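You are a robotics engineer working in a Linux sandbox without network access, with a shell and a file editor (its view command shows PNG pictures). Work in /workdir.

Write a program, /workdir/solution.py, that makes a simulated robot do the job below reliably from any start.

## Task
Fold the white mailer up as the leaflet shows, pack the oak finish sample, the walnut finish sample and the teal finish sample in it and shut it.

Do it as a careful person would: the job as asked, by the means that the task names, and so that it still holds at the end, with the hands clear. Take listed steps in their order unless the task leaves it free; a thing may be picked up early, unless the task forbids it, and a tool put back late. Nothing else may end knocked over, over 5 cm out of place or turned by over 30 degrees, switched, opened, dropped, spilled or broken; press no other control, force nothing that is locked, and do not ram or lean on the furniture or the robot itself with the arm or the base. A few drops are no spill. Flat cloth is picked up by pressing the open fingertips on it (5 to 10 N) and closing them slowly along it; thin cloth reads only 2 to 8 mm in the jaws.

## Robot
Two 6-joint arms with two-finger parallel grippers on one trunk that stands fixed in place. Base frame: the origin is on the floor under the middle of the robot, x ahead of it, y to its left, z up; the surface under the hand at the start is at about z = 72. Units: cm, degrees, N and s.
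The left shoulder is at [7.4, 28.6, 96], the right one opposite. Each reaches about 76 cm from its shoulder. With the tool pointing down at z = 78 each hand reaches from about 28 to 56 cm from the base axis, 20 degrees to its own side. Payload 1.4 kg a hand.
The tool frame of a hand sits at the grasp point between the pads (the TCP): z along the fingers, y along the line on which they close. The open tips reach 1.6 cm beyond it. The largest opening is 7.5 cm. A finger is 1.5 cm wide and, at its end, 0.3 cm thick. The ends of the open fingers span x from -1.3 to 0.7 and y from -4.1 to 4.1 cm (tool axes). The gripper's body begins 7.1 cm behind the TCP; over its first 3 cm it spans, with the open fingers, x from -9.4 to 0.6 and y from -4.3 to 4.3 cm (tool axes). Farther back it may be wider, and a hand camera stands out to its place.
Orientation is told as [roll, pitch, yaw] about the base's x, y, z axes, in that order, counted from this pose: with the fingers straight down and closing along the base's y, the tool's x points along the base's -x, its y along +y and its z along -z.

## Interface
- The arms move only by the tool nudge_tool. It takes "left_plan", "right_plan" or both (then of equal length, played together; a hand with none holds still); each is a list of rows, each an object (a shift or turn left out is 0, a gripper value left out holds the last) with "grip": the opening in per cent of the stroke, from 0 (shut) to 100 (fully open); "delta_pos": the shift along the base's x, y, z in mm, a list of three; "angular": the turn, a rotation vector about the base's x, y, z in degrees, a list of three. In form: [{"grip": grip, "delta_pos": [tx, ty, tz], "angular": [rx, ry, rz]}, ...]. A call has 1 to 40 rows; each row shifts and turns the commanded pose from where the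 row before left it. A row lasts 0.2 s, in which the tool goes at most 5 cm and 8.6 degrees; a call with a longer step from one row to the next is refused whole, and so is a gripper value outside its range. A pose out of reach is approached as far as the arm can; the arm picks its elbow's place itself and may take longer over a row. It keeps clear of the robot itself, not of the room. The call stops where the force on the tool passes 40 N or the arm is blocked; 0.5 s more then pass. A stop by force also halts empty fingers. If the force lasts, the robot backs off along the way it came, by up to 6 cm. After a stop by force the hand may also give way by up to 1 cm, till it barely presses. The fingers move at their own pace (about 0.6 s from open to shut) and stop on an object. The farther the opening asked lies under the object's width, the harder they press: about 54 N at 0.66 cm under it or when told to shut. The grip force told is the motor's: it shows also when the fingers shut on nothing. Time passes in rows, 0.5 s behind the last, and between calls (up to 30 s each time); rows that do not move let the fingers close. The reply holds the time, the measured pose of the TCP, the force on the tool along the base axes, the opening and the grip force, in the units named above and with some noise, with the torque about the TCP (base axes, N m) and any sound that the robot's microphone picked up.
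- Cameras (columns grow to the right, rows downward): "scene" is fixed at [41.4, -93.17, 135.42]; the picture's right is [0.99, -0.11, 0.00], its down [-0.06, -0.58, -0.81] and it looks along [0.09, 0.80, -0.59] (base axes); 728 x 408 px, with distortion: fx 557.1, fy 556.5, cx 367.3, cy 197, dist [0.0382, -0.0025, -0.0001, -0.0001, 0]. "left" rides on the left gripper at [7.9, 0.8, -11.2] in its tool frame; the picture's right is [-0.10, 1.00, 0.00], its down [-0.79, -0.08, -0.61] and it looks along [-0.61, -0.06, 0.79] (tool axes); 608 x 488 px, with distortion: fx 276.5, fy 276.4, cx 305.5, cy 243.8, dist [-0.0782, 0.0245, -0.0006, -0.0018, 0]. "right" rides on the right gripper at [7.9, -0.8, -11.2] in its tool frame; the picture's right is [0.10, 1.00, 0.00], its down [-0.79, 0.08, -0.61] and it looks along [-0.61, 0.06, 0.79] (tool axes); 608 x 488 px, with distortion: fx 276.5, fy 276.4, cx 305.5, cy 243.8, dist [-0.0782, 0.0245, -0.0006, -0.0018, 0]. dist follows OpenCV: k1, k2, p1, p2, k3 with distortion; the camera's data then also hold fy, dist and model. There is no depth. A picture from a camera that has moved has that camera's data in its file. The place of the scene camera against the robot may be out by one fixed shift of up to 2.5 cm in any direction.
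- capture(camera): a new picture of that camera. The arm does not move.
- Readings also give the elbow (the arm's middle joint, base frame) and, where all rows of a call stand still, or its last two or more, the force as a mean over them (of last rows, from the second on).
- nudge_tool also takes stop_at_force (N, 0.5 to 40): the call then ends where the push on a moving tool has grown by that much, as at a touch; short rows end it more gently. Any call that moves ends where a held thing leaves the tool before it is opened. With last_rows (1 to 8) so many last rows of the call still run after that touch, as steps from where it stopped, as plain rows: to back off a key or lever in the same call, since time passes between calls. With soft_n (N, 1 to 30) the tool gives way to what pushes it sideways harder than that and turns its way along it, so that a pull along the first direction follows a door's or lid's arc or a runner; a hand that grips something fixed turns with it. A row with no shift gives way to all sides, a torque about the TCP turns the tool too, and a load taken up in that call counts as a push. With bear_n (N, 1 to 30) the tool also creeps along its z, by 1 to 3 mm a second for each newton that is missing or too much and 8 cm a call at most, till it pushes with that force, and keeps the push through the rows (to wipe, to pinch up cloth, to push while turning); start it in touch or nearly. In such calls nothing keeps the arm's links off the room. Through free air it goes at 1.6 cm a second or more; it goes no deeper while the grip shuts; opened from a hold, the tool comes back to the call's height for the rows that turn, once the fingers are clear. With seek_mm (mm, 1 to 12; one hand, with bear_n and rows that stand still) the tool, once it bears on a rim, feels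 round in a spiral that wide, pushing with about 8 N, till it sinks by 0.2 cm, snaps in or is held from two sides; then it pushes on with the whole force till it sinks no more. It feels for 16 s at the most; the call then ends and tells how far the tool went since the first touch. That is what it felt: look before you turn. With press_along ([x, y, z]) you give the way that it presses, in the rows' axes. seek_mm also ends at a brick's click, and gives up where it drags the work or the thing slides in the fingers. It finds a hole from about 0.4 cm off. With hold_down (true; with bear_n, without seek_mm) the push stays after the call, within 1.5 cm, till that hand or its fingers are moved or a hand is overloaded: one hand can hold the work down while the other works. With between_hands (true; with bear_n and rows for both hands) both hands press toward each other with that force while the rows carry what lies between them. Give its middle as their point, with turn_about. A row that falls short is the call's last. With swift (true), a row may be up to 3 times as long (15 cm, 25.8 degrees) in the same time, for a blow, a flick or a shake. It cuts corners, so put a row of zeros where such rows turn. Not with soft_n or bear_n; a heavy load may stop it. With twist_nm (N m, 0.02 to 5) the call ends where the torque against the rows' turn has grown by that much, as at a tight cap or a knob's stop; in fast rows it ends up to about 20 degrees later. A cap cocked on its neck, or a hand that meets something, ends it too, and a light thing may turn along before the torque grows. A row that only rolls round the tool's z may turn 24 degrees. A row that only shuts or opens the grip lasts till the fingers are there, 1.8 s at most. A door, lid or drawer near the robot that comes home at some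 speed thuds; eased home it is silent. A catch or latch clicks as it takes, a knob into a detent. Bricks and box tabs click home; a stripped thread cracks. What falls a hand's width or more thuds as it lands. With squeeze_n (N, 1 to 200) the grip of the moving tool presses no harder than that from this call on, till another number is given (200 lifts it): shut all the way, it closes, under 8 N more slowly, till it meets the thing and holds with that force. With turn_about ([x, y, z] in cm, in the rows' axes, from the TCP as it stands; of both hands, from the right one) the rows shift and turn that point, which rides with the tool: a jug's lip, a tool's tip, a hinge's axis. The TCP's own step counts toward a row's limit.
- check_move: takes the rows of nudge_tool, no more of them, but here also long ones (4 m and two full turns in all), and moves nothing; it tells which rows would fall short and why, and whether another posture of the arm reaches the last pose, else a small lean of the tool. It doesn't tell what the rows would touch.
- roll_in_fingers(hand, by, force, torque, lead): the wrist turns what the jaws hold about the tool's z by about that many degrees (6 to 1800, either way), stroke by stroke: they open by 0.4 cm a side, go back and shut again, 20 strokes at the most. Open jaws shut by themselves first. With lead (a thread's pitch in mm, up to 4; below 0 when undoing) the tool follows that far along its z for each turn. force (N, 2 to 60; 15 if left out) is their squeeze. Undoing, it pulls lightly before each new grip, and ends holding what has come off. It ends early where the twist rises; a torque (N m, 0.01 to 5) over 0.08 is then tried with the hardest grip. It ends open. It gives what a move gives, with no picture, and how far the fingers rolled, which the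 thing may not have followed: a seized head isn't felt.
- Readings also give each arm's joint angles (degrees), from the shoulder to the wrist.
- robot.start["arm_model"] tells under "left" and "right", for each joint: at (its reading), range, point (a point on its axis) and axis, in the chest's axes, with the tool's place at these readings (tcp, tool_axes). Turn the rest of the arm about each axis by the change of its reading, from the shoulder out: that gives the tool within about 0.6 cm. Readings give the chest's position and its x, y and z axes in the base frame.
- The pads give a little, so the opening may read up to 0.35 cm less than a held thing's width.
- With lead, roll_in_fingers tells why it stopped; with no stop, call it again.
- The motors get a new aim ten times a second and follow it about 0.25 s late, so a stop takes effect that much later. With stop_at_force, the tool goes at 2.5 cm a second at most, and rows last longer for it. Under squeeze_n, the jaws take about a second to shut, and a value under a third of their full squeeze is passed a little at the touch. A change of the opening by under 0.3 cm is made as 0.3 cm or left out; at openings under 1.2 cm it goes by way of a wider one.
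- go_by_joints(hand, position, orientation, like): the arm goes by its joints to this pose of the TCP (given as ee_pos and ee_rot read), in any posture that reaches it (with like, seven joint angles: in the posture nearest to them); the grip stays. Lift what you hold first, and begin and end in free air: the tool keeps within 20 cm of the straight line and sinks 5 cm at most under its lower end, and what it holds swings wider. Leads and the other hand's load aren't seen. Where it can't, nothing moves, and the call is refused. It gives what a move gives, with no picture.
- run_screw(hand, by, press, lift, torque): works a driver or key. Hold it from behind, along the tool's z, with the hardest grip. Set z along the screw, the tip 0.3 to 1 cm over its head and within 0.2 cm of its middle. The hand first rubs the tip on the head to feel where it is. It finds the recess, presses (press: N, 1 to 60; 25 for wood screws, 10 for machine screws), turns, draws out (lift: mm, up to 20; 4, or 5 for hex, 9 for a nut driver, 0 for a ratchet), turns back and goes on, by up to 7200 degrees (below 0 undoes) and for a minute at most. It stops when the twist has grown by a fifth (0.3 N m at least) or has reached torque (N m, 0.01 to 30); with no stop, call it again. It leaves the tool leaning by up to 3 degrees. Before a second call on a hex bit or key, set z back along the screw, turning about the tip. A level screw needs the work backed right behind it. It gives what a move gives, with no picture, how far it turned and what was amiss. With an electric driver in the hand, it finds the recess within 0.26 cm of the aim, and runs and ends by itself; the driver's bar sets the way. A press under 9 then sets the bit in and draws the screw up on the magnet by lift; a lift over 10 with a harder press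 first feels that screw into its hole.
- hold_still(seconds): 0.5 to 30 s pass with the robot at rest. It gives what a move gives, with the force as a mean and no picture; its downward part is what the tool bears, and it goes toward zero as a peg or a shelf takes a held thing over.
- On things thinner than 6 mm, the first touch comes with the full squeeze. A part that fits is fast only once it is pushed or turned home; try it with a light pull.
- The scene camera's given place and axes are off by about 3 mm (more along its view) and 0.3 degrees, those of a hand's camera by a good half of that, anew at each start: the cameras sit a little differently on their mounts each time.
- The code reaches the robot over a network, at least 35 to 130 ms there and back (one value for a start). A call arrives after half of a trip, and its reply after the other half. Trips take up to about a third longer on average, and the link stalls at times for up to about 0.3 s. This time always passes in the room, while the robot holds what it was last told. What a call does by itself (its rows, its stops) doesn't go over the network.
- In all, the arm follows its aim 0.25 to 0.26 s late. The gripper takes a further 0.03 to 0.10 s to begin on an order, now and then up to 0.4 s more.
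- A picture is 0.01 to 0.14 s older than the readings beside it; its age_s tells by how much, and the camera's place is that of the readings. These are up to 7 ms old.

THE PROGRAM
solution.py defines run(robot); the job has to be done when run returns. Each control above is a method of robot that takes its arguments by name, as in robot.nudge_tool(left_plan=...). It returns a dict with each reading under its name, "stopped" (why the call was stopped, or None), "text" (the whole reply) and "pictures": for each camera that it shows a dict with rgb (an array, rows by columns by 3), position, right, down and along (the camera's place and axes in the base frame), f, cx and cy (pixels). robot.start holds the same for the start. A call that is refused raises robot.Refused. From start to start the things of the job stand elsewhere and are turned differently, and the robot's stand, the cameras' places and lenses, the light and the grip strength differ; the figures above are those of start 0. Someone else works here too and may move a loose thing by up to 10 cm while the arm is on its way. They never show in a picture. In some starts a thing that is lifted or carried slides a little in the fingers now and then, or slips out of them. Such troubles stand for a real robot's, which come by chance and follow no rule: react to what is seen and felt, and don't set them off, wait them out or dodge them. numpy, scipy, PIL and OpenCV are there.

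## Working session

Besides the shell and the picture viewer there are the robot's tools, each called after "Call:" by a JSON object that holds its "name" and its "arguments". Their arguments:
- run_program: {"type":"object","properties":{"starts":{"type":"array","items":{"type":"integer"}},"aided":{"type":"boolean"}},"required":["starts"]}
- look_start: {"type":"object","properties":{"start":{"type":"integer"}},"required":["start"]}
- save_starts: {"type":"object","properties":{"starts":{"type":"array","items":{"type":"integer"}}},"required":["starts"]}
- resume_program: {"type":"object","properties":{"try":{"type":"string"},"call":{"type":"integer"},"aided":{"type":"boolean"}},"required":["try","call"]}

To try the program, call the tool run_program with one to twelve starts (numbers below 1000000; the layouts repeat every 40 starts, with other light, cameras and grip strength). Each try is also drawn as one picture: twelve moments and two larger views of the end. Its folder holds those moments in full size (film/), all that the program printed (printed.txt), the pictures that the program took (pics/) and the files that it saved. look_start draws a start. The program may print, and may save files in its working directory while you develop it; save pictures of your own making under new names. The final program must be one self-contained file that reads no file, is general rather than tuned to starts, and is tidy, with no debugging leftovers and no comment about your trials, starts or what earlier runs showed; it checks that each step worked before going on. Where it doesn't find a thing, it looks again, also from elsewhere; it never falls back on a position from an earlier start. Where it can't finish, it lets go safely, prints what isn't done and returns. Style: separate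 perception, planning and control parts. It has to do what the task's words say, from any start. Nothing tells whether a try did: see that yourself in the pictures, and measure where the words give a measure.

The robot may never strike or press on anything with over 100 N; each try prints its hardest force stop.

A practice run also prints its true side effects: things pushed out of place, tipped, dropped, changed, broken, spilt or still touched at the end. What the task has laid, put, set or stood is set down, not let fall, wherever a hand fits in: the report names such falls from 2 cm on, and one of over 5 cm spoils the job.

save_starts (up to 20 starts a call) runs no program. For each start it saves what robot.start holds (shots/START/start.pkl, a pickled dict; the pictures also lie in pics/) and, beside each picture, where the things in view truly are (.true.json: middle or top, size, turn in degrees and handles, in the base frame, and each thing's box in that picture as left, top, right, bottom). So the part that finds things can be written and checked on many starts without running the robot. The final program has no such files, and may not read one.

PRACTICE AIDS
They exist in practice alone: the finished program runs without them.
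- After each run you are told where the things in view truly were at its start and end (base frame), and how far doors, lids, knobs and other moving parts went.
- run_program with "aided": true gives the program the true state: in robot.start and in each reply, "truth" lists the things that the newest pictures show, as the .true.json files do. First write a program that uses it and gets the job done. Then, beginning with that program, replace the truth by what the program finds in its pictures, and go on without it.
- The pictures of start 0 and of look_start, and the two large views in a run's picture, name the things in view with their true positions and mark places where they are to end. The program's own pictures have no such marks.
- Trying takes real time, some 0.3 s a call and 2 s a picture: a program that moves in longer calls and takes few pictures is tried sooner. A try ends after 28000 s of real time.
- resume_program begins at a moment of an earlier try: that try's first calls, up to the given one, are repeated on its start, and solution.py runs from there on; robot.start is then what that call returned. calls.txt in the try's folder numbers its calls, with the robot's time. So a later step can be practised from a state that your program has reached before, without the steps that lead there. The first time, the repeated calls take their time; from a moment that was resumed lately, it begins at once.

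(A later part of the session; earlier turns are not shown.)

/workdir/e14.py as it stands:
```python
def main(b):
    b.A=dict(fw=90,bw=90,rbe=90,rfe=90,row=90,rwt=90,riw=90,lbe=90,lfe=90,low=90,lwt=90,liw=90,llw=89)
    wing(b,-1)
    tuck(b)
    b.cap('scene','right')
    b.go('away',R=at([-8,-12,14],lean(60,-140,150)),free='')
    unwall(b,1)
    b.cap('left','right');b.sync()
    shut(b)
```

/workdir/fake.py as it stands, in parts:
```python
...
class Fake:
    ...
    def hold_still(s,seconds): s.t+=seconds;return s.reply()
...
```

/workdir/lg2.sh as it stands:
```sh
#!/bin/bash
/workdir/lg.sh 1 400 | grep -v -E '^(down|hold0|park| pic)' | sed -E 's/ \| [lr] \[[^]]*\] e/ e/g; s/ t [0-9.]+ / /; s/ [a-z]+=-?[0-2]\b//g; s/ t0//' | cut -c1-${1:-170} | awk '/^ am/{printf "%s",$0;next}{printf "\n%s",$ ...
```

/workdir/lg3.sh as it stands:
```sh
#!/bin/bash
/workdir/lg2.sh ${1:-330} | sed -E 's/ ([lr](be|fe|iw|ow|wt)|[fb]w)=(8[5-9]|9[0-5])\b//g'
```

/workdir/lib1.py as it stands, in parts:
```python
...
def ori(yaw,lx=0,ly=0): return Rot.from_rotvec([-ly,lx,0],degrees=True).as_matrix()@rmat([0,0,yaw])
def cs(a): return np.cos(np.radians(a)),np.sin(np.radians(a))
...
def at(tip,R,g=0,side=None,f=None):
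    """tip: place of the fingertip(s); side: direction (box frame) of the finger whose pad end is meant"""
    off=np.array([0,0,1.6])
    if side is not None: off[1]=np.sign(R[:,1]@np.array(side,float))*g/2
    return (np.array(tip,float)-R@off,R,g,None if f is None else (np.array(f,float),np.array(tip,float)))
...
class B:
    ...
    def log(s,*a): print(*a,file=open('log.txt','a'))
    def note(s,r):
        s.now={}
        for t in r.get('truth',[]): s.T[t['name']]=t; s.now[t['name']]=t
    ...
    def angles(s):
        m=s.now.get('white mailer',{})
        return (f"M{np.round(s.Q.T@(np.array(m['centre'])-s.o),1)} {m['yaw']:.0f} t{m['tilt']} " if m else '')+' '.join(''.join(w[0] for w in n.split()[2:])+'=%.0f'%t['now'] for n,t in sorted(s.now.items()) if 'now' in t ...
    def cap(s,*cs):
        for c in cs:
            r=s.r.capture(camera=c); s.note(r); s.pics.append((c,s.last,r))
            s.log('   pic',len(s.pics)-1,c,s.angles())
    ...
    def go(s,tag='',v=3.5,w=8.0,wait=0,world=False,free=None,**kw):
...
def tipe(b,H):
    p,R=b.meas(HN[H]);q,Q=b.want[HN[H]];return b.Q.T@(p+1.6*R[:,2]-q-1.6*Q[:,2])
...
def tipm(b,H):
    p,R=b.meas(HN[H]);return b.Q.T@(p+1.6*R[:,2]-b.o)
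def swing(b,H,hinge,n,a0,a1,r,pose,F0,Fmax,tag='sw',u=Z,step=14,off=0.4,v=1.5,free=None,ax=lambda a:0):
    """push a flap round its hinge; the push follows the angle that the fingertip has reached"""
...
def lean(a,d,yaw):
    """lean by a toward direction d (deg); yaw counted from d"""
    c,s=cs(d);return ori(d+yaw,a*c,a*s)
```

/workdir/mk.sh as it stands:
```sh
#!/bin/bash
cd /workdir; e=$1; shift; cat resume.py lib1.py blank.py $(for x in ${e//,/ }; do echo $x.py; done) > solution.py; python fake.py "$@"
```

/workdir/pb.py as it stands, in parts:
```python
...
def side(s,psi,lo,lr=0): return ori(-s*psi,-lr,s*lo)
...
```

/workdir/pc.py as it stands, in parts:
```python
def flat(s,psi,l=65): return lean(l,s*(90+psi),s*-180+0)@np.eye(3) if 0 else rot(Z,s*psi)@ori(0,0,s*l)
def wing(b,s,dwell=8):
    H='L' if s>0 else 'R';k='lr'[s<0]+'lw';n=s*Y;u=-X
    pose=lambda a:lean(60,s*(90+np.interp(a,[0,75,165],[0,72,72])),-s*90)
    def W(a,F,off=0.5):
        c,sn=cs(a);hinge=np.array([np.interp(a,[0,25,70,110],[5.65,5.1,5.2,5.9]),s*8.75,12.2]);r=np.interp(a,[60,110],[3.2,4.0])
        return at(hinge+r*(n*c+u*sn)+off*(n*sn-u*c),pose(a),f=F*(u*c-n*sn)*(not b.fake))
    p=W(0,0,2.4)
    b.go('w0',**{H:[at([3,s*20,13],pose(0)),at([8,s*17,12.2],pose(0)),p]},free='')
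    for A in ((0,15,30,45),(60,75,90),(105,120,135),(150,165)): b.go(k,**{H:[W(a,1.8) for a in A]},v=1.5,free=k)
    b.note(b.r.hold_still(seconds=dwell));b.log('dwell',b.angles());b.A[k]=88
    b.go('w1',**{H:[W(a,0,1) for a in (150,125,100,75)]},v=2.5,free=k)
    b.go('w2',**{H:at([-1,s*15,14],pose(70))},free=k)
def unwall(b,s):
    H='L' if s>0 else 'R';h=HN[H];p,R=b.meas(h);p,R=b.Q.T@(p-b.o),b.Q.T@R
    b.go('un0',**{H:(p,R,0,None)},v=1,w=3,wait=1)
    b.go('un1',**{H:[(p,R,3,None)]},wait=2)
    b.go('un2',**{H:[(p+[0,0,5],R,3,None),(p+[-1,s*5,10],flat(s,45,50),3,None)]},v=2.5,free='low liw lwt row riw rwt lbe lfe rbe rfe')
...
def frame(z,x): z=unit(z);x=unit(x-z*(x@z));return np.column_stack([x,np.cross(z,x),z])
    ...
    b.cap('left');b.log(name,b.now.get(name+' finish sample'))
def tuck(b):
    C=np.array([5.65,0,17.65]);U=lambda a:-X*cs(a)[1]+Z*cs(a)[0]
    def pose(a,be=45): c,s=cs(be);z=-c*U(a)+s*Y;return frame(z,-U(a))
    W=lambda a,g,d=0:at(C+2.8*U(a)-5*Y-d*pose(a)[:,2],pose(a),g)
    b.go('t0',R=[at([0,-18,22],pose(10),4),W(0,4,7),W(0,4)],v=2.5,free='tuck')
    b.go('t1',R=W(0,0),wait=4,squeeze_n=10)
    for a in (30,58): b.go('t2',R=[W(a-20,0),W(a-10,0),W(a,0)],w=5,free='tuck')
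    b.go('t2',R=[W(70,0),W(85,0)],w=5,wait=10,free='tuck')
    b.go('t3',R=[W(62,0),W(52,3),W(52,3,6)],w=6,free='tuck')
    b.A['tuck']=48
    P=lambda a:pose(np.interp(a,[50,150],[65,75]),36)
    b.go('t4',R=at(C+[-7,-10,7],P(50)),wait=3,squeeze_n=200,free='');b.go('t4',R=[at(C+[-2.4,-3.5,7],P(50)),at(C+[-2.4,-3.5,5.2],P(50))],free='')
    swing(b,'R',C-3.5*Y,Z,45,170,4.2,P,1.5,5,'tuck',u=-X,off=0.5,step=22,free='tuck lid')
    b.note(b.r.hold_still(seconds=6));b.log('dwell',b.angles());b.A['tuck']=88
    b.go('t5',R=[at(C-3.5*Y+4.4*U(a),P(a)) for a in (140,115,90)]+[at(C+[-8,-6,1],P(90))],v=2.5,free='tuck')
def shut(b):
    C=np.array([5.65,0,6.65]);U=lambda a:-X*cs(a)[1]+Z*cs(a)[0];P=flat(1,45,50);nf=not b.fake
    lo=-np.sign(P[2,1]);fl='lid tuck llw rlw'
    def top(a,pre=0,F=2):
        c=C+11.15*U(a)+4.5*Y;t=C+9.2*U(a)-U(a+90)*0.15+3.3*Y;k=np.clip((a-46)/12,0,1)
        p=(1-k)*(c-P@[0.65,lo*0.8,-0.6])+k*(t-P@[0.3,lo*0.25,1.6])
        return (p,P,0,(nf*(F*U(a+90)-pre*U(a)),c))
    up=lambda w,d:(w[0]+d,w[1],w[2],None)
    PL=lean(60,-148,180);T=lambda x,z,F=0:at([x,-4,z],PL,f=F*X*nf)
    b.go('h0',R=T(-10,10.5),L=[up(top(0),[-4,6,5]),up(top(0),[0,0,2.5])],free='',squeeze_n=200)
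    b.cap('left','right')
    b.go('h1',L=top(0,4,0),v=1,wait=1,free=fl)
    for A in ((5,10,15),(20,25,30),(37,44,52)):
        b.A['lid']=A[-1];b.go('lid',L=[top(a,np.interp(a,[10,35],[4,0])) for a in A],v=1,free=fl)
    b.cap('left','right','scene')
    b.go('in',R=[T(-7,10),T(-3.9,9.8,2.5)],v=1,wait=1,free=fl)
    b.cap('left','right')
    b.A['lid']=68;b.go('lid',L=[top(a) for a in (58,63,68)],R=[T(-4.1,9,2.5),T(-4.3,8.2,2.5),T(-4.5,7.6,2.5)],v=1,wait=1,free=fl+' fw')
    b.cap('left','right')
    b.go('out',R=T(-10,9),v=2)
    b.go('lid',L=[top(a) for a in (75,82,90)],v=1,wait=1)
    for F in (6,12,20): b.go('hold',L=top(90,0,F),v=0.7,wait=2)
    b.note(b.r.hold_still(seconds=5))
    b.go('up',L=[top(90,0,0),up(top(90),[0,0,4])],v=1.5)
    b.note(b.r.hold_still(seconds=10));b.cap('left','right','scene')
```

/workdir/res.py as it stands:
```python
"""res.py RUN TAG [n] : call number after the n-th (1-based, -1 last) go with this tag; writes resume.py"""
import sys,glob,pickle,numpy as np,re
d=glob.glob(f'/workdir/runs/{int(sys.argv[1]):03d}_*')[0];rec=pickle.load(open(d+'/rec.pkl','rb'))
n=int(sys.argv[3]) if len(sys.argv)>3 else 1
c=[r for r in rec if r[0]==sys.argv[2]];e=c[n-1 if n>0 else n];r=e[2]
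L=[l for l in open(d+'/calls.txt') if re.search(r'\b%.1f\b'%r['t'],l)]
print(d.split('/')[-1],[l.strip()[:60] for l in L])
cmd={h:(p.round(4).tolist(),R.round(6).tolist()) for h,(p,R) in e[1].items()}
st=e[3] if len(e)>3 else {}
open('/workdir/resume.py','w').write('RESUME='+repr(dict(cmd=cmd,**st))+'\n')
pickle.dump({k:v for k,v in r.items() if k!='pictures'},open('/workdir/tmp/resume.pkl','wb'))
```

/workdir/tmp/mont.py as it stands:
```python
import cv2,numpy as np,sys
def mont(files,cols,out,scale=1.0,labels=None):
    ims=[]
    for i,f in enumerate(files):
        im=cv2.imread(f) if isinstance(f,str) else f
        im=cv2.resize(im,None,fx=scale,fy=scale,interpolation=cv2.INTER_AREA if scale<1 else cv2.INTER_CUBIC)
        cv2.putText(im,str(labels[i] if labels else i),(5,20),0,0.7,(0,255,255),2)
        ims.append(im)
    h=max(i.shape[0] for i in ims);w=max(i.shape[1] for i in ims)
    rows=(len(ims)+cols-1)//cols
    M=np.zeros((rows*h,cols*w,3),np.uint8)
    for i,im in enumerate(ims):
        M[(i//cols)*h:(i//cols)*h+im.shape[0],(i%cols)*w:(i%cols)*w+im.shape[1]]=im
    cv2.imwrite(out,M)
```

```bash
cd /workdir; grep -n "def wing" -A16 runs/056*/solution.py 2>/dev/null | head -40; ls runs/056*/ runs/060*/; cat tmp/show.py
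```

```text
324:def wing(b,s,top=170,dwell=8):
325-    H='L' if s>0 else 'R';k='lr'[s<0]+'lw';n=s*Y;u=-X;hinge=np.array([5.65,s*8.75,12.2])
326-    pose=lambda a:flat(s,np.interp(a,[0,90,170],[12,25,62]))
327-    p=hinge+3.8*n+2.8*X
328-    b.go('w0',**{H:[at(p+8*n+[-3,0,0],pose(0)),at(p+5*n,pose(0)),at(p,pose(0))]},free='')
329-    a=swing(b,H,hinge,n,0,top,4.0,pose,1.2,3.5,k,u=u,off=0.7,step=25,free=k+' lid')
330-    b.note(b.r.hold_still(seconds=dwell));b.log('dwell',b.angles());b.A[k]=88
331-    P=lambda a:at(hinge+4*(n*cs(a)[0]+u*cs(a)[1])+0.9*(n*cs(a)[1]-u*cs(a)[0]),pose(max(a,90)))
332-    b.go('w1',**{H:[P(a) for a in (150,125,100,75,60)]},v=2.5,free=k)
333-    b.go('w2',**{H:at([-1,s*17,14],pose(90))},free=k)
334-def unwall(b,s):
335-    H='L' if s>0 else 'R';h=HN[H];p,R=b.meas(h);p,R=b.Q.T@(p-b.o),b.Q.T@R
336-    b.go('un0',**{H:(p,R,0,None)},v=1,w=3,wait=1)
337-    b.go('un1',**{H:[(p,R,3,None)]},wait=2)
338-    b.go('un2',**{H:[(p+[-1,0,5],R,3,None),(p+[-3,s*3,9],R,3,None)]},v=2.5,free='low liw lwt row riw rwt lbe lfe rbe rfe')
339-def corner(b,s):
340-    H='L' if s>0 else 'R';P=ori(0,-54,0);p=np.array([-1.6,s*9.5,4.8])
runs/056_start21/:
calls.txt
film
film.png
log.pkl
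log.txt
pics
printed.txt
rec.pkl
solution.py

runs/060_start21/:
calls.txt
film
film.png
log.pkl
log.txt
pics
printed.txt
rec.pkl
solution.py
import sys,glob,pickle,numpy as np
import os; os.system("rm -f /workdir/tmp/z.png")
sys.path.insert(0,'/workdir/tmp')
from mont import mont
d=sorted(glob.glob('/workdir/runs/*'))[-1] if sys.argv[1]=='l' else glob.glob(f'/workdir/runs/{int(sys.argv[1]):03d}_*')[0]
L=pickle.load(open(d+'/log.pkl','rb'))
idx=[int(a) for a in sys.argv[4:] if int(a)<len(L)] or list(range(len(L)))
mont([np.ascontiguousarray(L[i][2]['pictures'][L[i][0]]['rgb'][:408,:,::-1]) for i in idx],int(sys.argv[2]),'/workdir/tmp/z.png',float(sys.argv[3]),idx)
```

```bash
cd /workdir; python - <<'EOF'
s=open('pc.py').read()
i=s.index('def wing(');j=s.index('def unwall(')
s=s[:i]+'''def wing(b,s,dwell=8):
    H='L' if s>0 else 'R';k='lr'[s<0]+'lw';n=s*Y;u=-X
    pose=lambda a:flat(s,np.interp(a,[0,45,90,165],[15,35,30,60]))
    def W(a,F,off=0.5):
        c,sn=cs(a);hinge=np.array([np.interp(a,[0,25,70,110],[5.65,5.0,5.1,5.9]),s*8.75,12.6]);r=np.interp(a,[0,30,110,140],[3.8,4.6,4.6,4.2])
        return at(hinge+r*(n*c+u*sn)+off*(n*sn-u*c),pose(a),f=F*(u*c-n*sn)*(not b.fake))
    p=W(0,0,2.4)
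    b.go('w0',**{H:[at([3,s*20,13],pose(0)),at([8,s*17,12.6],pose(0)),p]},free='')
    for A in ((0,15,30),(45,60),(75,90),(105,120),(135,150),(160,)): b.go(k,**{H:[W(a,2.3) for a in A]},v=1.5,free=k)
    b.note(b.r.hold_still(seconds=dwell));b.log('dwell',b.angles());b.A[k]=88
    b.go('w1',**{H:[W(a,0,1) for a in (150,125,100,75)]},v=2.5,free=k)
    b.go('w2',**{H:at([-1,s*15,14],pose(70))},free=k)
'''+s[j:]
i=s.index("    swing(b,'R',C-3.5*Y");j=s.index("    b.note(b.r.hold_still(seconds=6))")
s=s[:i]+'''    def Q(a,F):
        h=C-3.5*Y+X*np.interp(a,[60,90,125],[-0.4,-0.4,0.6]);return at(h+np.interp(a,[90,130],[3.8,3.6])*U(a)-0.5*U(a+90),P(a),f=F*U(a+90)*(not b.fake))
    for A in ((45,60,75),(90,),(105,),(120,),(135,),(150,)): b.go('tuck',R=[Q(a,4.5) for a in A],v=1.2,free='tuck lid')
'''+s[j:]
open('pc.py','w').write(s)
EOF
./mk.sh pb,pc,e14 21
```

```text
!! un2 ik0.0 arms 18.0 rail f1 plat 1.5 cam low 4.7 cam card 0.0 l.f2 fw l[-24   4 155  -6  46  37] lim16
!! h0 ik0.0 arms 8.6 cam root plat 2.0 cam low 6.9 cam card 2.1 l.f1 tuck l[  3  15 119   2  63  64] lim25 r[ 61  23 137 -37 111  13] lim28
!! out ik0.0 arms 3.5 cam rail plat 2.0 cam low 4.5 cam  r[ 61  26 137 -41 111  13] lim38
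time 97
```

Call:
{"name": "resume_program", "arguments": {"try": "058_start21", "call": 258, "aided": true}}

```text
start 21: the program ran to its end; ended at 576 s after 61 calls; force stops 0; side effects: sample mailer lid is still touched; picture: runs/061_start21/film.png
truly, at the start (base frame, cm): white mailer middle [40.7, 5.3, 72.1], turned -67.0 degrees; oak finish sample middle [36.9, -24.5, 74.2], turned -94.0 degrees; white mailer inside top [41.0, 5.5, 72.3], turned -67.0 degrees; walnut finish sample middle [45.8, -25.0, 74.2], turned -94.0 degrees; teal finish sample middle [54.8, -25.6, 74.2], turned -94.0 degrees; white mailer front wall middle [32.5, 1.8, 72.1], turned to 0.0 degrees (shut 90.0, open 0.0); white mailer left front ear middle [27.9, 12.9, 72.1], turned to -0.0 degrees (shut 90.0, open 0.0); sample board middle [45.8, -25.0, 72.7], turned -94.0 degrees; white mailer right front ear middle [37.3, -9.2, 72.1], turned to -0.0 degrees (shut 90.0, open 0.0); white mailer left outer wall middle [35.5, 17.3, 72.1], turned to -0.0 degrees (shut 90.0, open 0.0); white mailer right inner wall middle [48.6, -13.3, 72.1], turned to 0.0 degrees (shut 90.0, open 0.0); white mailer left wall top middle [34.1, 20.6, 72.1], turned to 0.0 degrees (shut 90.0, open 0.0); white mailer right wall top middle [47.2, -10.0, 72.1], turned to 0.0 degrees (shut 90.0, open 0.0); white mailer right outer wall middle [45.8, -6.7, 72.1], turned to -0.0 degrees (shut 90.0, open 0.0); white mailer left inner wall middle [32.7, 23.9, 72.1], turned to 0.0 degrees (shut 90.0, open 0.0); white mailer back wall middle [48.9, 8.8, 72.1], turned to -0.0 degrees (shut 90.0, open 0.0)
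truly, at the end (base frame, cm): white mailer middle [43.9, 12.2, 72.1], turned -59.0 degrees; teal finish sample middle [45.9, 11.4, 76.3], turned -150.0 degrees; white mailer left lid wing middle [39.0, 19.5, 79.2], turned to 88.6 degrees (shut 90.0, open 0.0); white mailer tuck flap middle [38.1, 8.7, 82.9], turned to 52.2 degrees (shut 90.0, open 0.0); white mailer left wall top middle [39.0, 20.3, 78.7], turned to 82.2 degrees (shut 90.0, open 0.0); white mailer lid middle [44.5, 12.5, 81.3], turned to 59.7 degrees (shut 90.0, open 0.0); white mailer front wall middle [39.0, 9.3, 75.4], turned to 90.7 degrees (shut 90.0, open 0.0); white mailer left front ear middle [36.3, 18.8, 75.2], turned to 89.5 degrees (shut 90.0, open 0.0); white mailer left inner wall middle [39.2, 20.0, 75.5], turned to 97.1 degrees (shut 90.0, open 0.0); white mailer left outer wall middle [38.8, 20.6, 75.4], turned to 89.6 degrees (shut 90.0, open 0.0); white mailer back wall middle [48.7, 15.0, 75.4], turned to 91.1 degrees (shut 90.0, open 0.0); white mailer right lid wing middle [47.9, 4.4, 79.2], turned to 89.1 degrees (shut 90.0, open 0.0); white mailer right wall top middle [48.7, 4.0, 78.7], turned to 87.1 degrees (shut 90.0, open 0.0); white mailer right outer wall middle [48.9, 3.7, 75.4], turned to 89.6 degrees (shut 90.0, open 0.0); sample board middle [45.8, -25.0, 72.7], turned -94.0 degrees
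truly, parts that move: white mailer front wall turns from 90 (shut) to 0 (open) degrees: 0 at the start, 0 to 91.2 on the way, 90.7 at the end; white mailer left front ear turns from 90 (shut) to 0 (open) degrees: -0 at the start, -0 to 89.5 on the way, 89.5 at the end; white mailer right front ear turns from 90 (shut) to 0 (open) degrees: -0 at the start, -0 to 89.5 on the way, 89.5 at the end; white mailer left outer wall turns from 90 (shut) to 0 (open) degrees: -0 at the start, -0 to 89.9 on the way, 89.6 at the end; white mailer right inner wall turns from 90 (shut) to 0 (open) degrees: 0 at the start, 0 to 92.2 on the way, 92.2 at the end; white mailer left wall top turns from 90 (shut) to 0 (open) degrees: 0 at the start, 0 to 82.4 on the way, 82.2 at the end; white mailer right wall top turns from 90 (shut) to 0 (open) degrees: 0 at the start, 0 to 87.2 on the way, 87.1 at the end; white mailer right outer wall turns from 90 (shut) to 0 (open) degrees: -0 at the start, -0 to 89.6 on the way, 89.6 at the end
```

```bash
cd /workdir; ./lg3.sh 250 | sed 's/ liw=9[0-9]//; s/ lwt=82//'
```

```text
w0 M[0.1 -0.3 0.1] -85 llw=88 e [0.2 -0.1 0.4] F [2.3 -0.3 -0.2]
rlw M[-0.1 -0.3 0.2] -85 llw=88 rlw=26 e [-0.2 0.1 -0.2] F [2.7 0.7 -0.2]
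rlw M[-0.1 -0.3 0.1] -85 llw=88 l=6 rlw=49 e [0.3 -0.1 0.3] F [2.2 -1.1 0.3]
rlw M[-0.1 -0.3 0.2] -85 llw=88 l=3 rlw=80 e [0.4 -0.3 0.6] F [-0.6 -2.8 0.3]
rlw M[-0. -0.3 0.2] -85 llw=88 rlw=118 e [0.2 -0.1 0.3] F [0.7 -2.4 -1.3]
rlw M[0.1 -0.2 0.2] -84 llw=88 l=-4 rlw=145 e [0.2 -0.3 0.4] F [-1.3 -1.5 -0.2]
rlw M[0.2 -0.2 0.2] -84 llw=88 l=-5 rlw=150 e [0.2 -0.4 0.3] F [-2.3 -2.3 0.9]
dwell M[0.2 -0.1 0.2] -84 llw=88 l=-5 rlw=150
w1 M[0.2 -0.1 0.2] -84 llw=88 rlw=89 e [-0.2 -0. -0.3] F [-0.7 0.5 -0.5]
w2 M[0.2 -0.1 0.2] -84 llw=88 rlw=89 e [-0. 0.1 -0. ] F [0.9 1.7 -1.6]
t0 M[0.2 -0.1 0.1] -84 llw=88 rlw=89 e [0. -0.1 0.4] F [-2.5 -2.5 -1.1] o 4.01 0.1
t1 M[0.2 -0.2 0.2] -84 llw=88 rlw=89 tf=-4 e [0.2 -0. -0. ] F [0.9 -0.3 0.3] o 0.29 13.4
t2 M[0.2 -0.2 0.1] -84 llw=88 l=6 rlw=89 tf=18 e [-0.4 -0.1 0.6] F [0.7 0.1 2.3] o 0.29 14.2
t2 M[0.2 -0.1 0.2] -84 llw=88 rlw=89 tf=54 e [0.4 -0.2 1.2] F [-1.0 -3.4 2.3] o 0.27 13.8
t2 M[0.2 -0.1 0.1] -84 llw=88 rlw=89 tf=86 e [0.5 -0.5 1.6] F [-0.8 -1.5 2.2] o 0.27 13.0
t3 M[0.2 -0.1 0.1] -84 llw=88 rlw=89 tf=46 e [0. 0.3 0.3] F [0.1 0.6 -0.9] o 3.02 0.2
t4 M[0.2 -0.1 0.1] -84 llw=88 rlw=89 tf=46 e [0.1 0.1 -0.1] F [-0.6 0.4 0.1]
t4 M[0.2 -0.1 0.1] -84 llw=88 rlw=89 tf=46 e [-0.1 -0.1 0.4] F [0.3 0.4 1.1]
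tuck M[0.2 -0.1 0.1] -84 llw=88 l=5 rlw=89 tf=79 e [-0.2 0.4 0.6] F [0.1 -1.2 5.8]
tuck M[0.2 -0.1 0.1] -84 llw=88 l=4 rlw=89 tf=83 e [0.3 0.3 1.4] F [-1.1 -1.3 5.4]
tuck M[0.2 -0.1 0.1] -84 llw=88 rlw=89 tf=91 e [0.4 0.2 2.2] F [-2.5 -2.5 7.1]
tuck M[0.2 -0.1 0.1] -84 llw=88 l=-5 rlw=89 tf=98 e [0.8 0.1 3. ] F [-2.0 -0.8 5.9]
tuck M[0.2 -0.1 0.1] -84 llw=88 l=-8 rlw=89 tf=105 e [1. -0. 3.5] F [-2.2 -1.2 6.6]
tuck M[0.2 -0.1 0.1] -84 llw=88 l=-10 rlw=89 tf=111 e [1.2 -0.1 4. ] F [-2.2 -0.7 5.7]
dwell M[0.2 -0.1 0.1] -84 llw=88 l=-10 rlw=89 tf=111
t5 M[0.2 -0.1 0.1] -84 llw=88 l=6 rlw=89 tf=84 e [0.3 0.4 0.9] F [0.7 1.0 0.9]
away M[0.2 -0.1 0.1] -84 llw=88 rlw=89 e [0. -0. 0.] F [-0.5 0.7 0.0]
un0 M[0.3 -0.1 0.2] -84 llw=88 rlw=89 e [0.2 -0.2 0.1] F [-1.3 0.0 -0.2] o 0.86 40.6
un1 M[0.3 -0.1 0.1] -84 llw=88 rlw=89 e [0.2 -0.1 0.1] F [-0.2 0.0 0.0] o 2.97 0.1
un2 M[0.3 -0.1 0.1] -84 llw=88 rlw=89 tf=65 e [0.1 0. 0.1] F [0.3 -0.6 0.0] o 2.97 0.0
h0 M[0. 0. 0.1] -84 llw=88 rlw=89 tf=65 e [-0.2 -0. 0.2] F [-2.1 0.0 0.2] e [-0.1 -0.2 0.1] F [0.4 0.0 -0.2]
h1 M[0. 0. 0.1] -84 llw=88 rlw=89 tf=65 e [-0.3 0.4 -0.8] F [-1.1 -0.7 2.0]
lid M[0. 0. 0.1] -84 llw=88 l=11 rlw=89 tf=65 e [0.2 0.3 -0.6] F [1.3 1.6 3.7]
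lid M[-1.5 -0.3 0.1] -81 llw=88 l=14 rlw=89 tf=65 e [0.5 0. 0.4] F [1.5 0.6 2.0]
lid M[-1.5 -0.5 0.1] -82 llw=88 l=25 rlw=89 tf=65 e [1.9 -0.3 2.5] F [-1.1 2.7 7.5]
in M[-0. -0.3 0.1] -68 llw=88 l=27 rlw=89 tf=63 e [0.5 -1. 0. ] F [-2.6 -2.2 0.5]
lid M[1.4 0.4 0.1] -60 llw=88 l=42 rlw=89 tf=52 e [2.2 -0.5 2.7] F [2.1 1.2 4.1] e [1.2 -1. 0.6] F [-0.7 -1.3 -0.7]
out M[1.4 0.4 0.1] -59 llw=88 l=51 rlw=89 tf=53 e [0.1 0.1 -0.2] F [1.5 1.2 -1.1]
lid M[1.4 0.4 0.1] -59 llw=89 l=79 rlw=89 tf=53 e [0.5 -0.2 0.5] F [-0.1 0.4 2.1]
hold M[1.4 0.4 0.1] -59 llw=89 l=85 rlw=89 tf=53 e [0. 0.3 -0.5] F [1.5 -0.2 1.9]
hold M[1.4 0.4 0.1] -59 llw=89 l=86 rlw=89 tf=53 e [0. 0.5 -0.7] F [0.4 -1.5 6.4]
hold M[1.4 0.4 0.1] -59 llw=89 l=86 rlw=89 tf=48 e [-0.3 0.7 -1.1] F [0.7 -1.5 10.7]
up M[1.4 0.4 0.1] -59 llw=89 l=60 rlw=89 tf=52 e [0.2 0. 0.1] F [0.3 1.0 -1.0]
```

```bash
cd /workdir; python - <<'EOF'
s=open('pc.py').read()
i=s.index("    P=lambda a:pose(np.interp(a,[50,150]");j=s.index("def shut(b):")
s=s[:i]+'''    P=side(-1,90,48);nf=not b.fake
    V=lambda x,z,g,F=0:at(C+[-x,-2.5,z],P,g,-X,f=-F*Z*nf)
    b.go('t4',R=[at(C+[-6,-12,9],ori(60,-20,-50),5),V(3.2,7,5.2),V(3.2,4.2,5.2)],squeeze_n=12,free='')
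    F=2
    for x,z,g in ((3.5,2.4,5.2),(4.0,1.2,5.4),(4.2,0.3,5.4),(4.2,-1,5.2),(3.9,-2,4.6),(3.4,-2.8,3.9)):
        for k in range(3):
            b.go('tuck',R=V(x,z,g,F),v=1,free='tuck lid');e=tipe(b,'R')[2];F=np.clip(F+2*e,0,10);b.log('   am %.1f F %.1f'%(e,F))
            if e<0.5: break
    b.go('tuck',R=at(C+[-0.9,-2.5,-3.2],P,0,f=-2*Z),v=0.5,wait=6,free='tuck lid')
    b.note(b.r.hold_still(seconds=8));b.log('dwell',b.angles());b.A['tuck']=88
    b.go('t5',R=[V(3.2,-3,4.2),V(4.2,-1,5.4),V(4.2,3,5.4)],v=1.5,free='tuck',squeeze_n=200)
'''+'''def shut(b):
    C=np.array([5.65,0,6.65]);U=lambda a:-X*cs(a)[1]+Z*cs(a)[0];P=flat(1,50,58);nf=not b.fake
    lo=-np.sign(P[2,1]);fl='lid tuck llw rlw'
    def top(a,pre=0,F=2):
        c=C+11.15*U(a)+2*Y;t=C+9.2*U(a)-U(a+90)*0.15+0.5*Y;k=np.clip((a-46)/12,0,1)
        p=(1-k)*(c-P@[0.65,lo*0.8,-0.6])+k*(t-P@[0.3,lo*0.25,1.6])
        return (p,P,0,(nf*(F*U(a+90)-pre*U(a)),c))
    up=lambda w,d:(w[0]+d,w[1],w[2],None)
    PL=lambda l:lean(l,-140,180);T=lambda x,z,F=0,l=60:at([x,-1.5,z],PL(l),f=F*X*nf)
    b.go('h0',R=[T(-10,10.5),T(-8,5,0,50),T(-6.2,4.6,0,50)],L=[up(top(0),[-4,6,5]),up(top(0),[0,0,2.5])],free='fw',squeeze_n=200)
    b.cap('left','right')
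    b.go('h1',L=top(0,4,0),v=1,wait=1,free=fl+' fw')
    for A in ((5,10,15),(20,25,30),(35,40,45)):
        b.A['lid']=A[-1];b.go('lid',L=[top(a,np.interp(a,[15,45],[4,1])) for a in A],v=1,free=fl)
    b.cap('left','right')
    b.A['lid']=52;b.go('rise',R=[T(-8.5,5,0,52),T(-8,10)],L=[top(45,1),top(52)],v=1.5,free=fl)
    b.go('in',R=[T(-6.5,10),T(-4.2,9.8,1.5)],v=1,wait=1,free=fl)
    b.cap('left','right')
    b.A['lid']=68;b.go('lid',L=[top(a,0,3) for a in (58,63,68)],R=[T(-4.4,9,1.5),T(-4.6,8.2,1.5),T(-4.9,7.6,1.5)],v=1,wait=1,free=fl+' fw')
    b.cap('left','right')
    b.go('out',R=T(-9,9),v=2)
    b.go('lid',L=[top(a) for a in (75,82,90)],v=1,wait=1)
    for F in (6,12,20): b.go('hold',L=top(90,0,F),v=0.7,wait=2)
    b.note(b.r.hold_still(seconds=5))
    b.go('up',L=[top(90,0,0),up(top(90),[0,0,9])],v=1.5)
    b.note(b.r.hold_still(seconds=10));b.cap('left','right','scene')
'''
open('pc.py','w').write(s)
s=open('e14.py').read()
s=s.replace("    wing(b,-1)\n","    b.A['rlw']=89\n").replace("b.go('away',R=at([-8,-12,14],lean(60,-140,150)),free='')","b.go('away',R=[at([-3,-10,22],side(-1,70,50)),at([-9,-10,15],lean(60,-140,180))],free='')")
open('e14.py','w').write(s)
EOF
python res.py 61 w2; ./mk.sh pb,pc,e14 21
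```

```text
061_start21 ['268 485.9 s nudge_tool']
!! t4 ik0.0 arms 8.9 root f1 plat 15.1 x13 low 20.9 cam card 0.5 r.f1 tuck r[ 35  53  43  56  50 -50] lim22
!! tuck ik0.0 arms 7.5 root f1 plat 28.8 rail low 13.5 cam card 0.5 r.f2 rlw r[ 35  52  62  39  51 -50] lim48
!! t5 ik0.0 arms 6.8 root f1 plat 28.6 root low 14.0 cam card 0.0 r.f2 lid r[ 35  49  52  50  50 -49] lim38
!! un2 ik0.0 arms 13.4 m5 rail plat 1.5 cam low 4.7 cam card 0.0 l.f2 fw l[-24   4 155  -6  46  37] lim16
!! lid ik0.0 arms 0.7 cam m5 plat 15.9 x13 low 17.9 rail card 10.1 l.f1 bw l[  8  14 138 -27  68  76] lim37
!! lid ik0.0 arms 0.2 cam m5 plat 13.2 x13 low 16.8 rail card 9.5 l.f1 bw l[ 10  12 145 -32  69  76] lim30
!! lid ik0.0 arms 1.2 cam m5 plat 10.9 x13 low 15.0 rail card 8.2 l.rail lwt l[ 11  13 152 -40  71  77] lim23
!! rise ik0.0 arms 0.1 cam rail plat 4.8 cam low 3.8 cam card 1.3 r.f2 fw l[ 12  15 154 -45  71  78] lim21 r[ 57  28 131 -38 100   6] lim44
!! in ik0.0 arms 0.8 cam rail plat 5.9 cam low 6.2 cam card 2.8 r.f2 fw r[ 53  32 124 -36  96   3] lim46
!! out ik0.0 arms 0.5 cam rail plat 4.3 cam low 4.5 cam  r[ 58  29 132 -41 101   6] lim43
!! lid ik0.0 arms 0.6 cam rail plat 6.2 cam low 8.0 rail  l[ 14  34 159 -69  73  79] lim16
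!! hold ik0.0 arms 0.9 cam rail plat 6.2 cam low 8.0 rail  l[ 14  34 159 -69  73  79] lim16
!! hold ik0.0 arms 0.9 cam rail plat 6.2 cam low 8.0 rail  l[ 14  34 159 -69  73  79] lim16
!! hold ik0.0 arms 0.9 cam rail plat 6.2 cam low 8.0 rail  l[ 14  34 159 -69  73  79] lim16
!! up ik0.0 arms 0.9 cam rail plat 6.2 cam low 8.0 rail  l[ 14   2 157 -35  73  79] lim16
time 82
```

```bash
cd /workdir; sed -i 's/P=flat(1,50,58);nf/P=flat(1,38,56);nf/; s/lean(l,-140,180);T/lean(l,-128,180);T/' pc.py;  sed -i 's/lean(60,-140,180)/lean(60,-128,180)/' e14.py; ./mk.sh pb,pc,e14 21
```

```text
!! t4 ik0.0 arms 8.9 root f1 plat 15.1 x13 low 20.9 cam card 0.5 r.f1 tuck r[ 35  53  43  56  50 -50] lim22
!! tuck ik0.0 arms 7.5 root f1 plat 28.8 rail low 13.5 cam card 0.5 r.f2 rlw r[ 35  52  62  39  51 -50] lim48
!! t5 ik0.0 arms 6.8 root f1 plat 28.6 root low 14.0 cam card 0.0 r.f2 lid r[ 35  49  52  50  50 -49] lim38
!! un2 ik0.0 arms 14.4 m5 rail plat 1.5 cam low 4.7 cam card 0.0 l.f2 fw l[-24   4 155  -6  46  37] lim16
time 82
```

Call:
{"name": "resume_program", "arguments": {"try": "061_start21", "call": 268, "aided": true}}

```text
start 21: the program ran to its end; ended at 583 s after 52 calls; force stops 0; side effects: none; picture: runs/062_start21/film.png
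truly, at the start (base frame, cm): white mailer middle [40.7, 5.3, 72.1], turned -67.0 degrees; oak finish sample middle [36.9, -24.5, 74.2], turned -94.0 degrees; white mailer inside top [41.0, 5.5, 72.3], turned -67.0 degrees; walnut finish sample middle [45.8, -25.0, 74.2], turned -94.0 degrees; teal finish sample middle [54.8, -25.6, 74.2], turned -94.0 degrees; white mailer front wall middle [32.5, 1.8, 72.1], turned to 0.0 degrees (shut 90.0, open 0.0); white mailer left front ear middle [27.9, 12.9, 72.1], turned to -0.0 degrees (shut 90.0, open 0.0); sample board middle [45.8, -25.0, 72.7], turned -94.0 degrees; white mailer right front ear middle [37.3, -9.2, 72.1], turned to -0.0 degrees (shut 90.0, open 0.0); white mailer left outer wall middle [35.5, 17.3, 72.1], turned to -0.0 degrees (shut 90.0, open 0.0); white mailer right inner wall middle [48.6, -13.3, 72.1], turned to 0.0 degrees (shut 90.0, open 0.0); white mailer left wall top middle [34.1, 20.6, 72.1], turned to 0.0 degrees (shut 90.0, open 0.0); white mailer right wall top middle [47.2, -10.0, 72.1], turned to 0.0 degrees (shut 90.0, open 0.0); white mailer right outer wall middle [45.8, -6.7, 72.1], turned to -0.0 degrees (shut 90.0, open 0.0); white mailer left inner wall middle [32.7, 23.9, 72.1], turned to 0.0 degrees (shut 90.0, open 0.0); white mailer back wall middle [48.9, 8.8, 72.1], turned to -0.0 degrees (shut 90.0, open 0.0)
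truly, at the end (base frame, cm): white mailer middle [43.1, 12.1, 72.1], turned -52.0 degrees; oak finish sample middle [45.5, 11.4, 73.1], turned -142.0 degrees; white mailer inside top [43.4, 12.4, 72.3], turned -52.0 degrees; walnut finish sample middle [45.3, 11.4, 74.7], turned -140.0 degrees; teal finish sample middle [45.3, 11.4, 76.3], turned -140.0 degrees; white mailer tuck flap middle [38.6, 8.6, 86.7], turned to -6.4 degrees (shut 90.0, open 0.0); white mailer front wall middle [38.7, 8.7, 75.4], turned to 90.6 degrees (shut 90.0, open 0.0); white mailer lid middle [43.9, 12.7, 81.7], turned to 55.0 degrees (shut 90.0, open 0.0); white mailer left lid wing middle [37.5, 18.8, 79.7], turned to 88.6 degrees (shut 90.0, open 0.0); white mailer left front ear middle [34.8, 17.8, 75.2], turned to 89.5 degrees (shut 90.0, open 0.0); white mailer left wall top middle [37.3, 19.7, 78.7], turned to 82.2 degrees (shut 90.0, open 0.0); white mailer left inner wall middle [37.5, 19.4, 75.5], turned to 97.1 degrees (shut 90.0, open 0.0); white mailer left outer wall middle [37.1, 19.9, 75.4], turned to 89.6 degrees (shut 90.0, open 0.0); white mailer right front ear middle [46.5, 2.7, 75.2], turned to 89.5 degrees (shut 90.0, open 0.0); white mailer right lid wing middle [48.2, 5.0, 79.7], turned to 89.1 degrees (shut 90.0, open 0.0); white mailer right wall top middle [49.0, 4.6, 78.7], turned to 87.2 degrees (shut 90.0, open 0.0)
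truly, parts that move: white mailer front wall turns from 90 (shut) to 0 (open) degrees: 0 at the start, 0 to 91 on the way, 90.6 at the end; white mailer left front ear turns from 90 (shut) to 0 (open) degrees: -0 at the start, -0 to 89.5 on the way, 89.5 at the end; white mailer right front ear turns from 90 (shut) to 0 (open) degrees: -0 at the start, -0 to 89.5 on the way, 89.5 at the end; white mailer left outer wall turns from 90 (shut) to 0 (open) degrees: -0 at the start, -0 to 89.9 on the way, 89.6 at the end; white mailer right inner wall turns from 90 (shut) to 0 (open) degrees: 0 at the start, 0 to 92.2 on the way, 92.2 at the end; white mailer left wall top turns from 90 (shut) to 0 (open) degrees: 0 at the start, 0 to 82.4 on the way, 82.2 at the end; white mailer right wall top turns from 90 (shut) to 0 (open) degrees: 0 at the start, 0 to 87.2 on the way, 87.2 at the end; white mailer right outer wall turns from 90 (shut) to 0 (open) degrees: -0 at the start, -0 to 89.6 on the way, 89.6 at the end
```

```bash
cd /workdir; ./lg3.sh 250 | sed 's/ liw=9[0-9]//; s/ lwt=82//; s/ [lr]lw=8[89]//g'
```

```text
t0 M[0.2 -0.1 0.1] -84 e [0.1 -0.1 0.6] F [-0.5 0.2 -0.3] o 4.01 0.0
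t1 M[0.2 -0.2 0.2] -84 tf=-4 e [0.2 -0.1 0.2] F [-0.9 -1.1 -0.6] o 0.29 12.9
t2 M[0.2 -0.2 0.1] -84 l=5 tf=20 e [-0.3 -0.1 0.9] F [-0.7 -1.6 4.0] o 0.29 14.2
t2 M[0.2 -0.1 0.2] -84 tf=56 e [0.5 -0.2 1.4] F [-1.5 -1.5 3.8] o 0.29 13.4
t2 M[0.2 -0.1 0.2] -84 tf=87 e [0.5 -0.5 1.6] F [-1.0 -3.1 1.6] o 0.27 12.8
t3 M[0.2 -0.1 0.1] -84 tf=47 e [0.1 0.2 0.3] F [1.3 1.1 -0.9] o 3.02 0.0
t4 M[0.2 -0.1 0.1] -84 tf=49 e [0. -0.2 0.2] F [3.3 1.7 1.0] o 5.02 0.1
tuck M[0.2 -0.1 0.1] -84 l=9 tf=52 e [0.4 -0.1 -0.3] F [2.0 0.3 1.2] o 5.02 0.1 am -0.3 F 1.3
tuck M[0.2 -0.1 0.1] -84 l=12 tf=52 e [0.9 0. 0.4] F [2.2 0.6 2.4] o 5.42 0.1 am 0.4 F 2.0
tuck M[0.2 -0.1 0.1] -84 l=15 tf=51 e [1.1 0.2 0.7] F [-1.3 -1.2 2.4] o 5.42 0.0 am 0.7 F 3.4
tuck M[0.2 -0.1 0.1] -84 l=17 tf=50 e [0.9 0.1 0.5] F [-1.1 -0.8 2.9] o 5.42 0.1 am 0.5 F 4.3
tuck M[0.2 -0.1 0.1] -84 l=22 tf=45 e [0.6 -0.2 0.4] F [1.7 0.2 2.7] o 5.11 0.1 am 0.4 F 5.1
tuck M[0.2 -0.1 0.1] -84 l=23 tf=40 e [0.9 -0.3 -0.4] F [0.8 0.0 2.4] o 4.48 0.0 am -0.4 F 4.2
tuck M[0.2 -0.1 0.1] -84 l=23 tf=40 e [0.8 -0.4 -0.4] F [-0.3 -1.1 2.8] o 3.85 0.0 am -0.4 F 3.5
tuck M[0.2 -0.1 0.1] -84 l=15 tf=40 e [0.2 -0.4 -0.5] F [1.6 1.7 1.1]
dwell M[0.2 -0.1 0.1] -84 l=15 tf=40
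t5 M[0.1 -0.2 0.1] -85 l=11 tf=40 e [0.5 -0.3 -0.6] F [-1.7 -2.7 -1.0] o 5.42 0.0
away M[0.1 -0.2 0.2] -84 l=10 tf=42 e [0.3 -0.1 -0.2] F [1.1 -0.3 0.3]
un0 M[0.1 -0.2 0.2] -85 l=10 tf=42 e [0.1 -0. 0.1] F [1.0 0.3 0.4] o 0.86 40.5
un1 M[0.1 -0.2 0.1] -84 l=10 tf=42 e [0.1 0. -0. ] F [0.4 0.0 0.0] o 2.97 0.1
un2 M[0.1 -0.2 0.1] -84 l=10 tf=42 e [-0.2 -0. -0. ] F [-0.5 0.4 0.1] o 2.97 0.0
h0 M[0. 0.1 0.1] -85 l=10 tf=42 e [-0. 0.2 0.1] F [0.3 -1.0 -0.2] e [-0.3 0.1 0.1] F [-1.3 -1.6 1.8]
h1 M[0.2 -0.3 0.1] -85 l=11 tf=49 e [-0.5 0.6 -1.6] F [-0.7 1.4 1.6]
lid M[0.1 -0.3 0.1] -84 l=20 tf=48 e [-0.4 0.5 -1.8] F [-0.1 0.4 1.1]
lid M[0.1 -0.3 0.3] -84 t2 l=26 tf=47 e [0.4 0.5 -0.8] F [2.7 -0.1 0.2]
lid M[-0.4 -0.2 0.1] -80 l=31 tf=41 e [1.5 0.3 0.5] F [2.3 1.0 2.0]
rise M[-2. -2.4 0.7] -82 t3 l=31 tf=38 e [1. -0.9 2.3] F [0.6 0.5 7.1] e [-2. -1.2 -3. ] F [0.9 1.6 -4.7]
in M[0.2 -1.5 0.8] -61 t4 l=32 tf=22 e [-0.7 -1. -1.5] F [-0.3 1.5 -3.6]
lid M[0.2 -0. 0.1] -51 l=46 tf=-13 e [1.8 -0.2 1.9] F [1.8 1.0 5.8] e [0.4 -0.5 -0.1] F [-0.6 -1.6 1.6]
out M[0.1 -0. 0.1] -51 l=53 tf=4 e [0. -0. -0.1] F [0.4 1.9 -1.0]
lid M[0.1 -0. 0.1] -51 l=68 tf=-15 e [1.4 -0.3 1.9] F [0.3 1.0 5.1]
hold M[0.1 -0. 0.1] -51 l=74 tf=-27 e [1.2 -0.2 1. ] F [0.9 -1.0 5.0]
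hold M[0. 0.1 0.1] -51 l=87 tf=-43 e [0.4 0.6 -0.9] F [2.3 -0.3 5.0]
hold M[0. 0.1 0.1] -52 l=89 tf=-44 e [0.1 0.8 -1.4] F [-2.0 0.0 13.5]
up M[0.8 0.4 0.1] -52 l=55 tf=-6 e [-0.1 -0.1 -0.1] F [0.6 0.4 -0.7]
```

```bash
cd /workdir; python - <<'EOF'
s=open('pc.py').read()
i=s.index("def tuck(b):");j=s.index("def shut(b):")
s=s[:i]+'''def tuck(b):
    C=np.array([5.65,0,17.65]);U=lambda a:-X*cs(a)[1]+Z*cs(a)[0];nf=not b.fake
    def pose(a,be=42): c,s=cs(be);z=-c*U(a)+s*Y;return frame(z,-U(a))
    W=lambda a,g,d=0:at(C+3.0*U(a)-3*Y-d*pose(a)[:,2]+Z*np.interp(a,[0,90],[0.5,1.0]),pose(a),g)
    b.go('t0',R=[at([0,-18,22],pose(10),4),W(0,4,7),W(0,4)],v=2.5,free='tuck')
    b.go('t1',R=W(0,0),wait=4,squeeze_n=14)
    for a in (30,60): b.go('t2',R=[W(a-20,0),W(a-10,0),W(a,0)],w=5,free='tuck')
    b.go('t2',R=[W(70,0),W(80,0),W(90,0)],w=5,free='tuck')
    b.go('t2',R=[W(98,0),W(105,0)],w=5,wait=2,free='tuck')
    bias=nf*(tipm(b,'R')-(C+3.0*U(103)-3*Y))*[0,0,1];b.log('bias',bias)
    P=pose(105)
    def Q(a,F,g=3):
        h=C-3*Y+X*np.interp(a,[100,130],[0,0.6])+bias;return at(h+np.interp(a,[105,140],[4.2,3.9])*U(a)-0.15*U(a+90),P,g,Z,f=F*U(a+90)*nf)
    b.go('t3',R=[Q(103,4,1),Q(103,5)],v=0.6,wait=1,free='tuck',squeeze_n=200)
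    for a in (115,127,139,150,155): b.go('tuck',R=Q(a,5.5),v=0.8,wait=1,free='tuck lid')
    b.note(b.r.hold_still(seconds=8));b.log('dwell',b.angles());b.A['tuck']=88
    b.go('t5',R=[Q(a,0) for a in (130,105,85)],v=1.5,free='tuck')
    p,R,g,f=Q(85,0);b.go('t6',R=(p-R[:,2]*6,R,g,None),free='tuck')
'''+s[j:]
open('pc.py','w').write(s)
s=open('e14.py').read()
s=s.replace("at([-3,-10,22],side(-1,70,50)),","")
open('e14.py','w').write(s)
EOF
./mk.sh pb,pc,e14 21
```

```text
!! t0 ik0.8 arms 9.5 root f1 plat 12.3 cam low 14.3 rail card 3.6 r.f2 lid r[ 35  67  14  75  55 -52] lim1
!! t2 ik49.8 arms 10.3 f2 m4 plat 10.2 fore low -12.5 rail card 0.0 r.fore rbe r[ 41 118   2  88  71 -57] lim0
!! t2 ik52.5 arms 4.6 f2 m4 plat 7.5 fore low -13.1 rail card 0.0 r.fore fw r[ 49 118   2  88  90 -67] lim0
!! t2 ik55.4 arms 2.1 f2 m4 plat 6.0 fore low -13.3 rail card 0.0 r.fore fw r[ 53 118   2  88 101 -88] lim0
!! t2 ik58.4 arms 2.1 f2 m4 plat 5.9 fore low -13.1 rail card 0.0 r.fore fw r[  51  118    2   88   95 -101] lim0
!! t3 ik58.1 arms 2.1 f2 m4 plat 6.0 fore low -13.0 root card 0.0 r.fore fw r[  52  118    2   88   97 -100] lim0
!! tuck ik56.5 arms 2.6 f2 m4 plat 6.4 fore low -13.0 root card 0.0 r.fore fw r[ 52 118   2  88  96 -99] lim0
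!! tuck ik56.2 arms 2.8 f2 m4 plat 6.6 fore low -13.0 root card 0.0 r.fore fw r[  51  118    2   88   95 -100] lim0
!! tuck ik56.2 arms 3.5 f2 m4 plat 7.0 fore low -12.9 root card 0.0 r.fore fw r[ 50 118   2  88  94 -99] lim0
!! tuck ik56.1 arms 4.2 f2 m4 plat 7.3 fore low -13.0 root card 0.0 r.fore fw r[ 49 118   2  88  93 -99] lim0
!! tuck ik56.1 arms 4.5 f2 m4 plat 7.5 fore low -13.0 root card 0.0 r.fore fw r[ 49 118   2  88  93 -99] lim0
!! t5 ik57.2 arms 2.1 f2 m4 plat 6.0 fore low -13.2 root card 0.0 r.fore fw r[ 53 118   2  88  99 -99] lim0
!! t6 ik56.2 arms 2.0 f2 m4 plat 5.7 fore low -13.2 root card 0.0 r.fore fw r[ 54 118   2  88  99 -99] lim0
!! away ik54.7 arms 2.0 f2 m4 plat 4.9 fore low -14.0 root card 0.0 r.fore fw r[ 42 118   2  88  75 -12] lim0
!! un2 ik0.0 arms 13.7 f2 m4 plat 1.5 cam low 4.7 cam card 0.0 l.f2 fw l[-24   4 155  -6  46  37] lim16
!! h0 ik42.7 arms 14.8 f1 m4 plat 5.1 x13 low -13.8 root card 0.0 r.fore rfe l[  5  18 120  -6  57  64] lim24 r[ 51 118   2  88  85  -5] lim0
!! rise ik41.8 arms 6.2 f1 m4 plat 6.0 fore low -13.7 root card 0.0 r.fore fw l[  8  16 146 -32  59  66] lim29 r[ 52 118   2  88  85  -4] lim0
!! in ik42.4 arms 6.2 f1 m4 plat 6.5 fore low -13.8 root card 0.0 r.fore fw r[ 48 118   2  88  80  -6] lim0
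!! lid ik42.2 arms 3.8 f1 m4 plat 7.6 fore low -13.8 root card 0.0 r.fore rfe l[  9  21 150 -41  60  67] lim25 r[ 49 118   2  88  81  -5] lim0
!! out ik41.0 arms 3.8 f1 m4 plat 6.0 fore low -13.8 root  r[ 53 118   2  88  85  -2] lim0
!! lid ik0.0 arms 0.8 f1 m4 plat 6.5 cam low 8.3 rail  l[  9  31 152 -52  60  67] lim23
!! hold ik0.0 arms 0.8 f1 m4 plat 6.5 cam low 8.3 rail  l[  9  31 152 -52  60  67] lim23
!! hold ik0.0 arms 0.8 f1 m4 plat 6.5 cam low 8.3 rail  l[  9  31 152 -52  60  67] lim23
!! hold ik0.0 arms 0.8 f1 m4 plat 6.5 cam low 8.3 rail  l[  9  31 152 -52  60  67] lim23
!! up ik0.0 arms 0.8 f1 m4 plat 6.5 cam low 8.3 rail  l[  9   5 149 -24  60  67] lim23
time 78
```

```bash
cd /workdir; sed -i 's/def pose(a,be=42): c,s=cs(be);/def pose(a): c,s=cs(np.interp(a,[0,50],[56,42]));/; s/-3\*Y/-4*Y/g' pc.py; ./mk.sh pb,pc,e14 21
```

```text
!! t2 ik10.4 arms 6.4 root root plat 5.2 m4 low 4.7 rail card 0.0 r.rail row r[  49   60  126  -88   91 -100] lim0
!! t3 ik13.6 arms 6.5 root root plat 4.0 m4 low 0.8 rail card 0.0 r.f1 fw r[  50   65  127  -88   92 -101] lim0
!! tuck ik13.6 arms 7.1 f2 root plat 4.2 m4 low 0.0 rail card 0.0 r.f1 fw r[  49   67  125  -88   91 -100] lim0
!! tuck ik13.3 arms 6.9 f2 root plat 4.8 m4 low -0.4 rail card 0.0 r.f1 fw r[  48   69  122  -88   90 -100] lim0
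!! tuck ik12.8 arms 6.7 f2 root plat 5.5 m4 low -0.7 rail card 0.0 r.f1 fw r[  48   70  120  -88   90 -100] lim0
!! tuck ik12.1 arms 6.6 root root plat 6.4 m4 low -0.9 rail card 0.0 r.f1 fw r[  47   71  118  -88   89 -100] lim0
!! tuck ik11.8 arms 6.5 root root plat 6.7 m4 low -1.0 rail card 0.0 r.f1 fw r[  47   72  117  -88   89 -100] lim0
!! t5 ik13.6 arms 6.7 root root plat 4.1 m4 low -0.7 rail card 0.0 r.f1 fw r[  50   62  128  -88   92 -101] lim0
!! t6 ik29.9 arms 12.8 root root plat 0.0 m4 low -1.5 root card 0.0 r.f2 fw r[  50   62  160  -88   92 -101] lim0
!! away ik23.0 arms 11.8 root f1 plat 0.0 m4 low 0.2 rail card 1.1 r.f2 row r[ 44   7 144 -30  78  -7] lim0
!! un2 ik0.0 arms 14.4 m5 rail plat 1.5 cam low 4.7 cam card 0.0 l.f2 fw l[-24   4 155  -6  46  37] lim16
time 79
```

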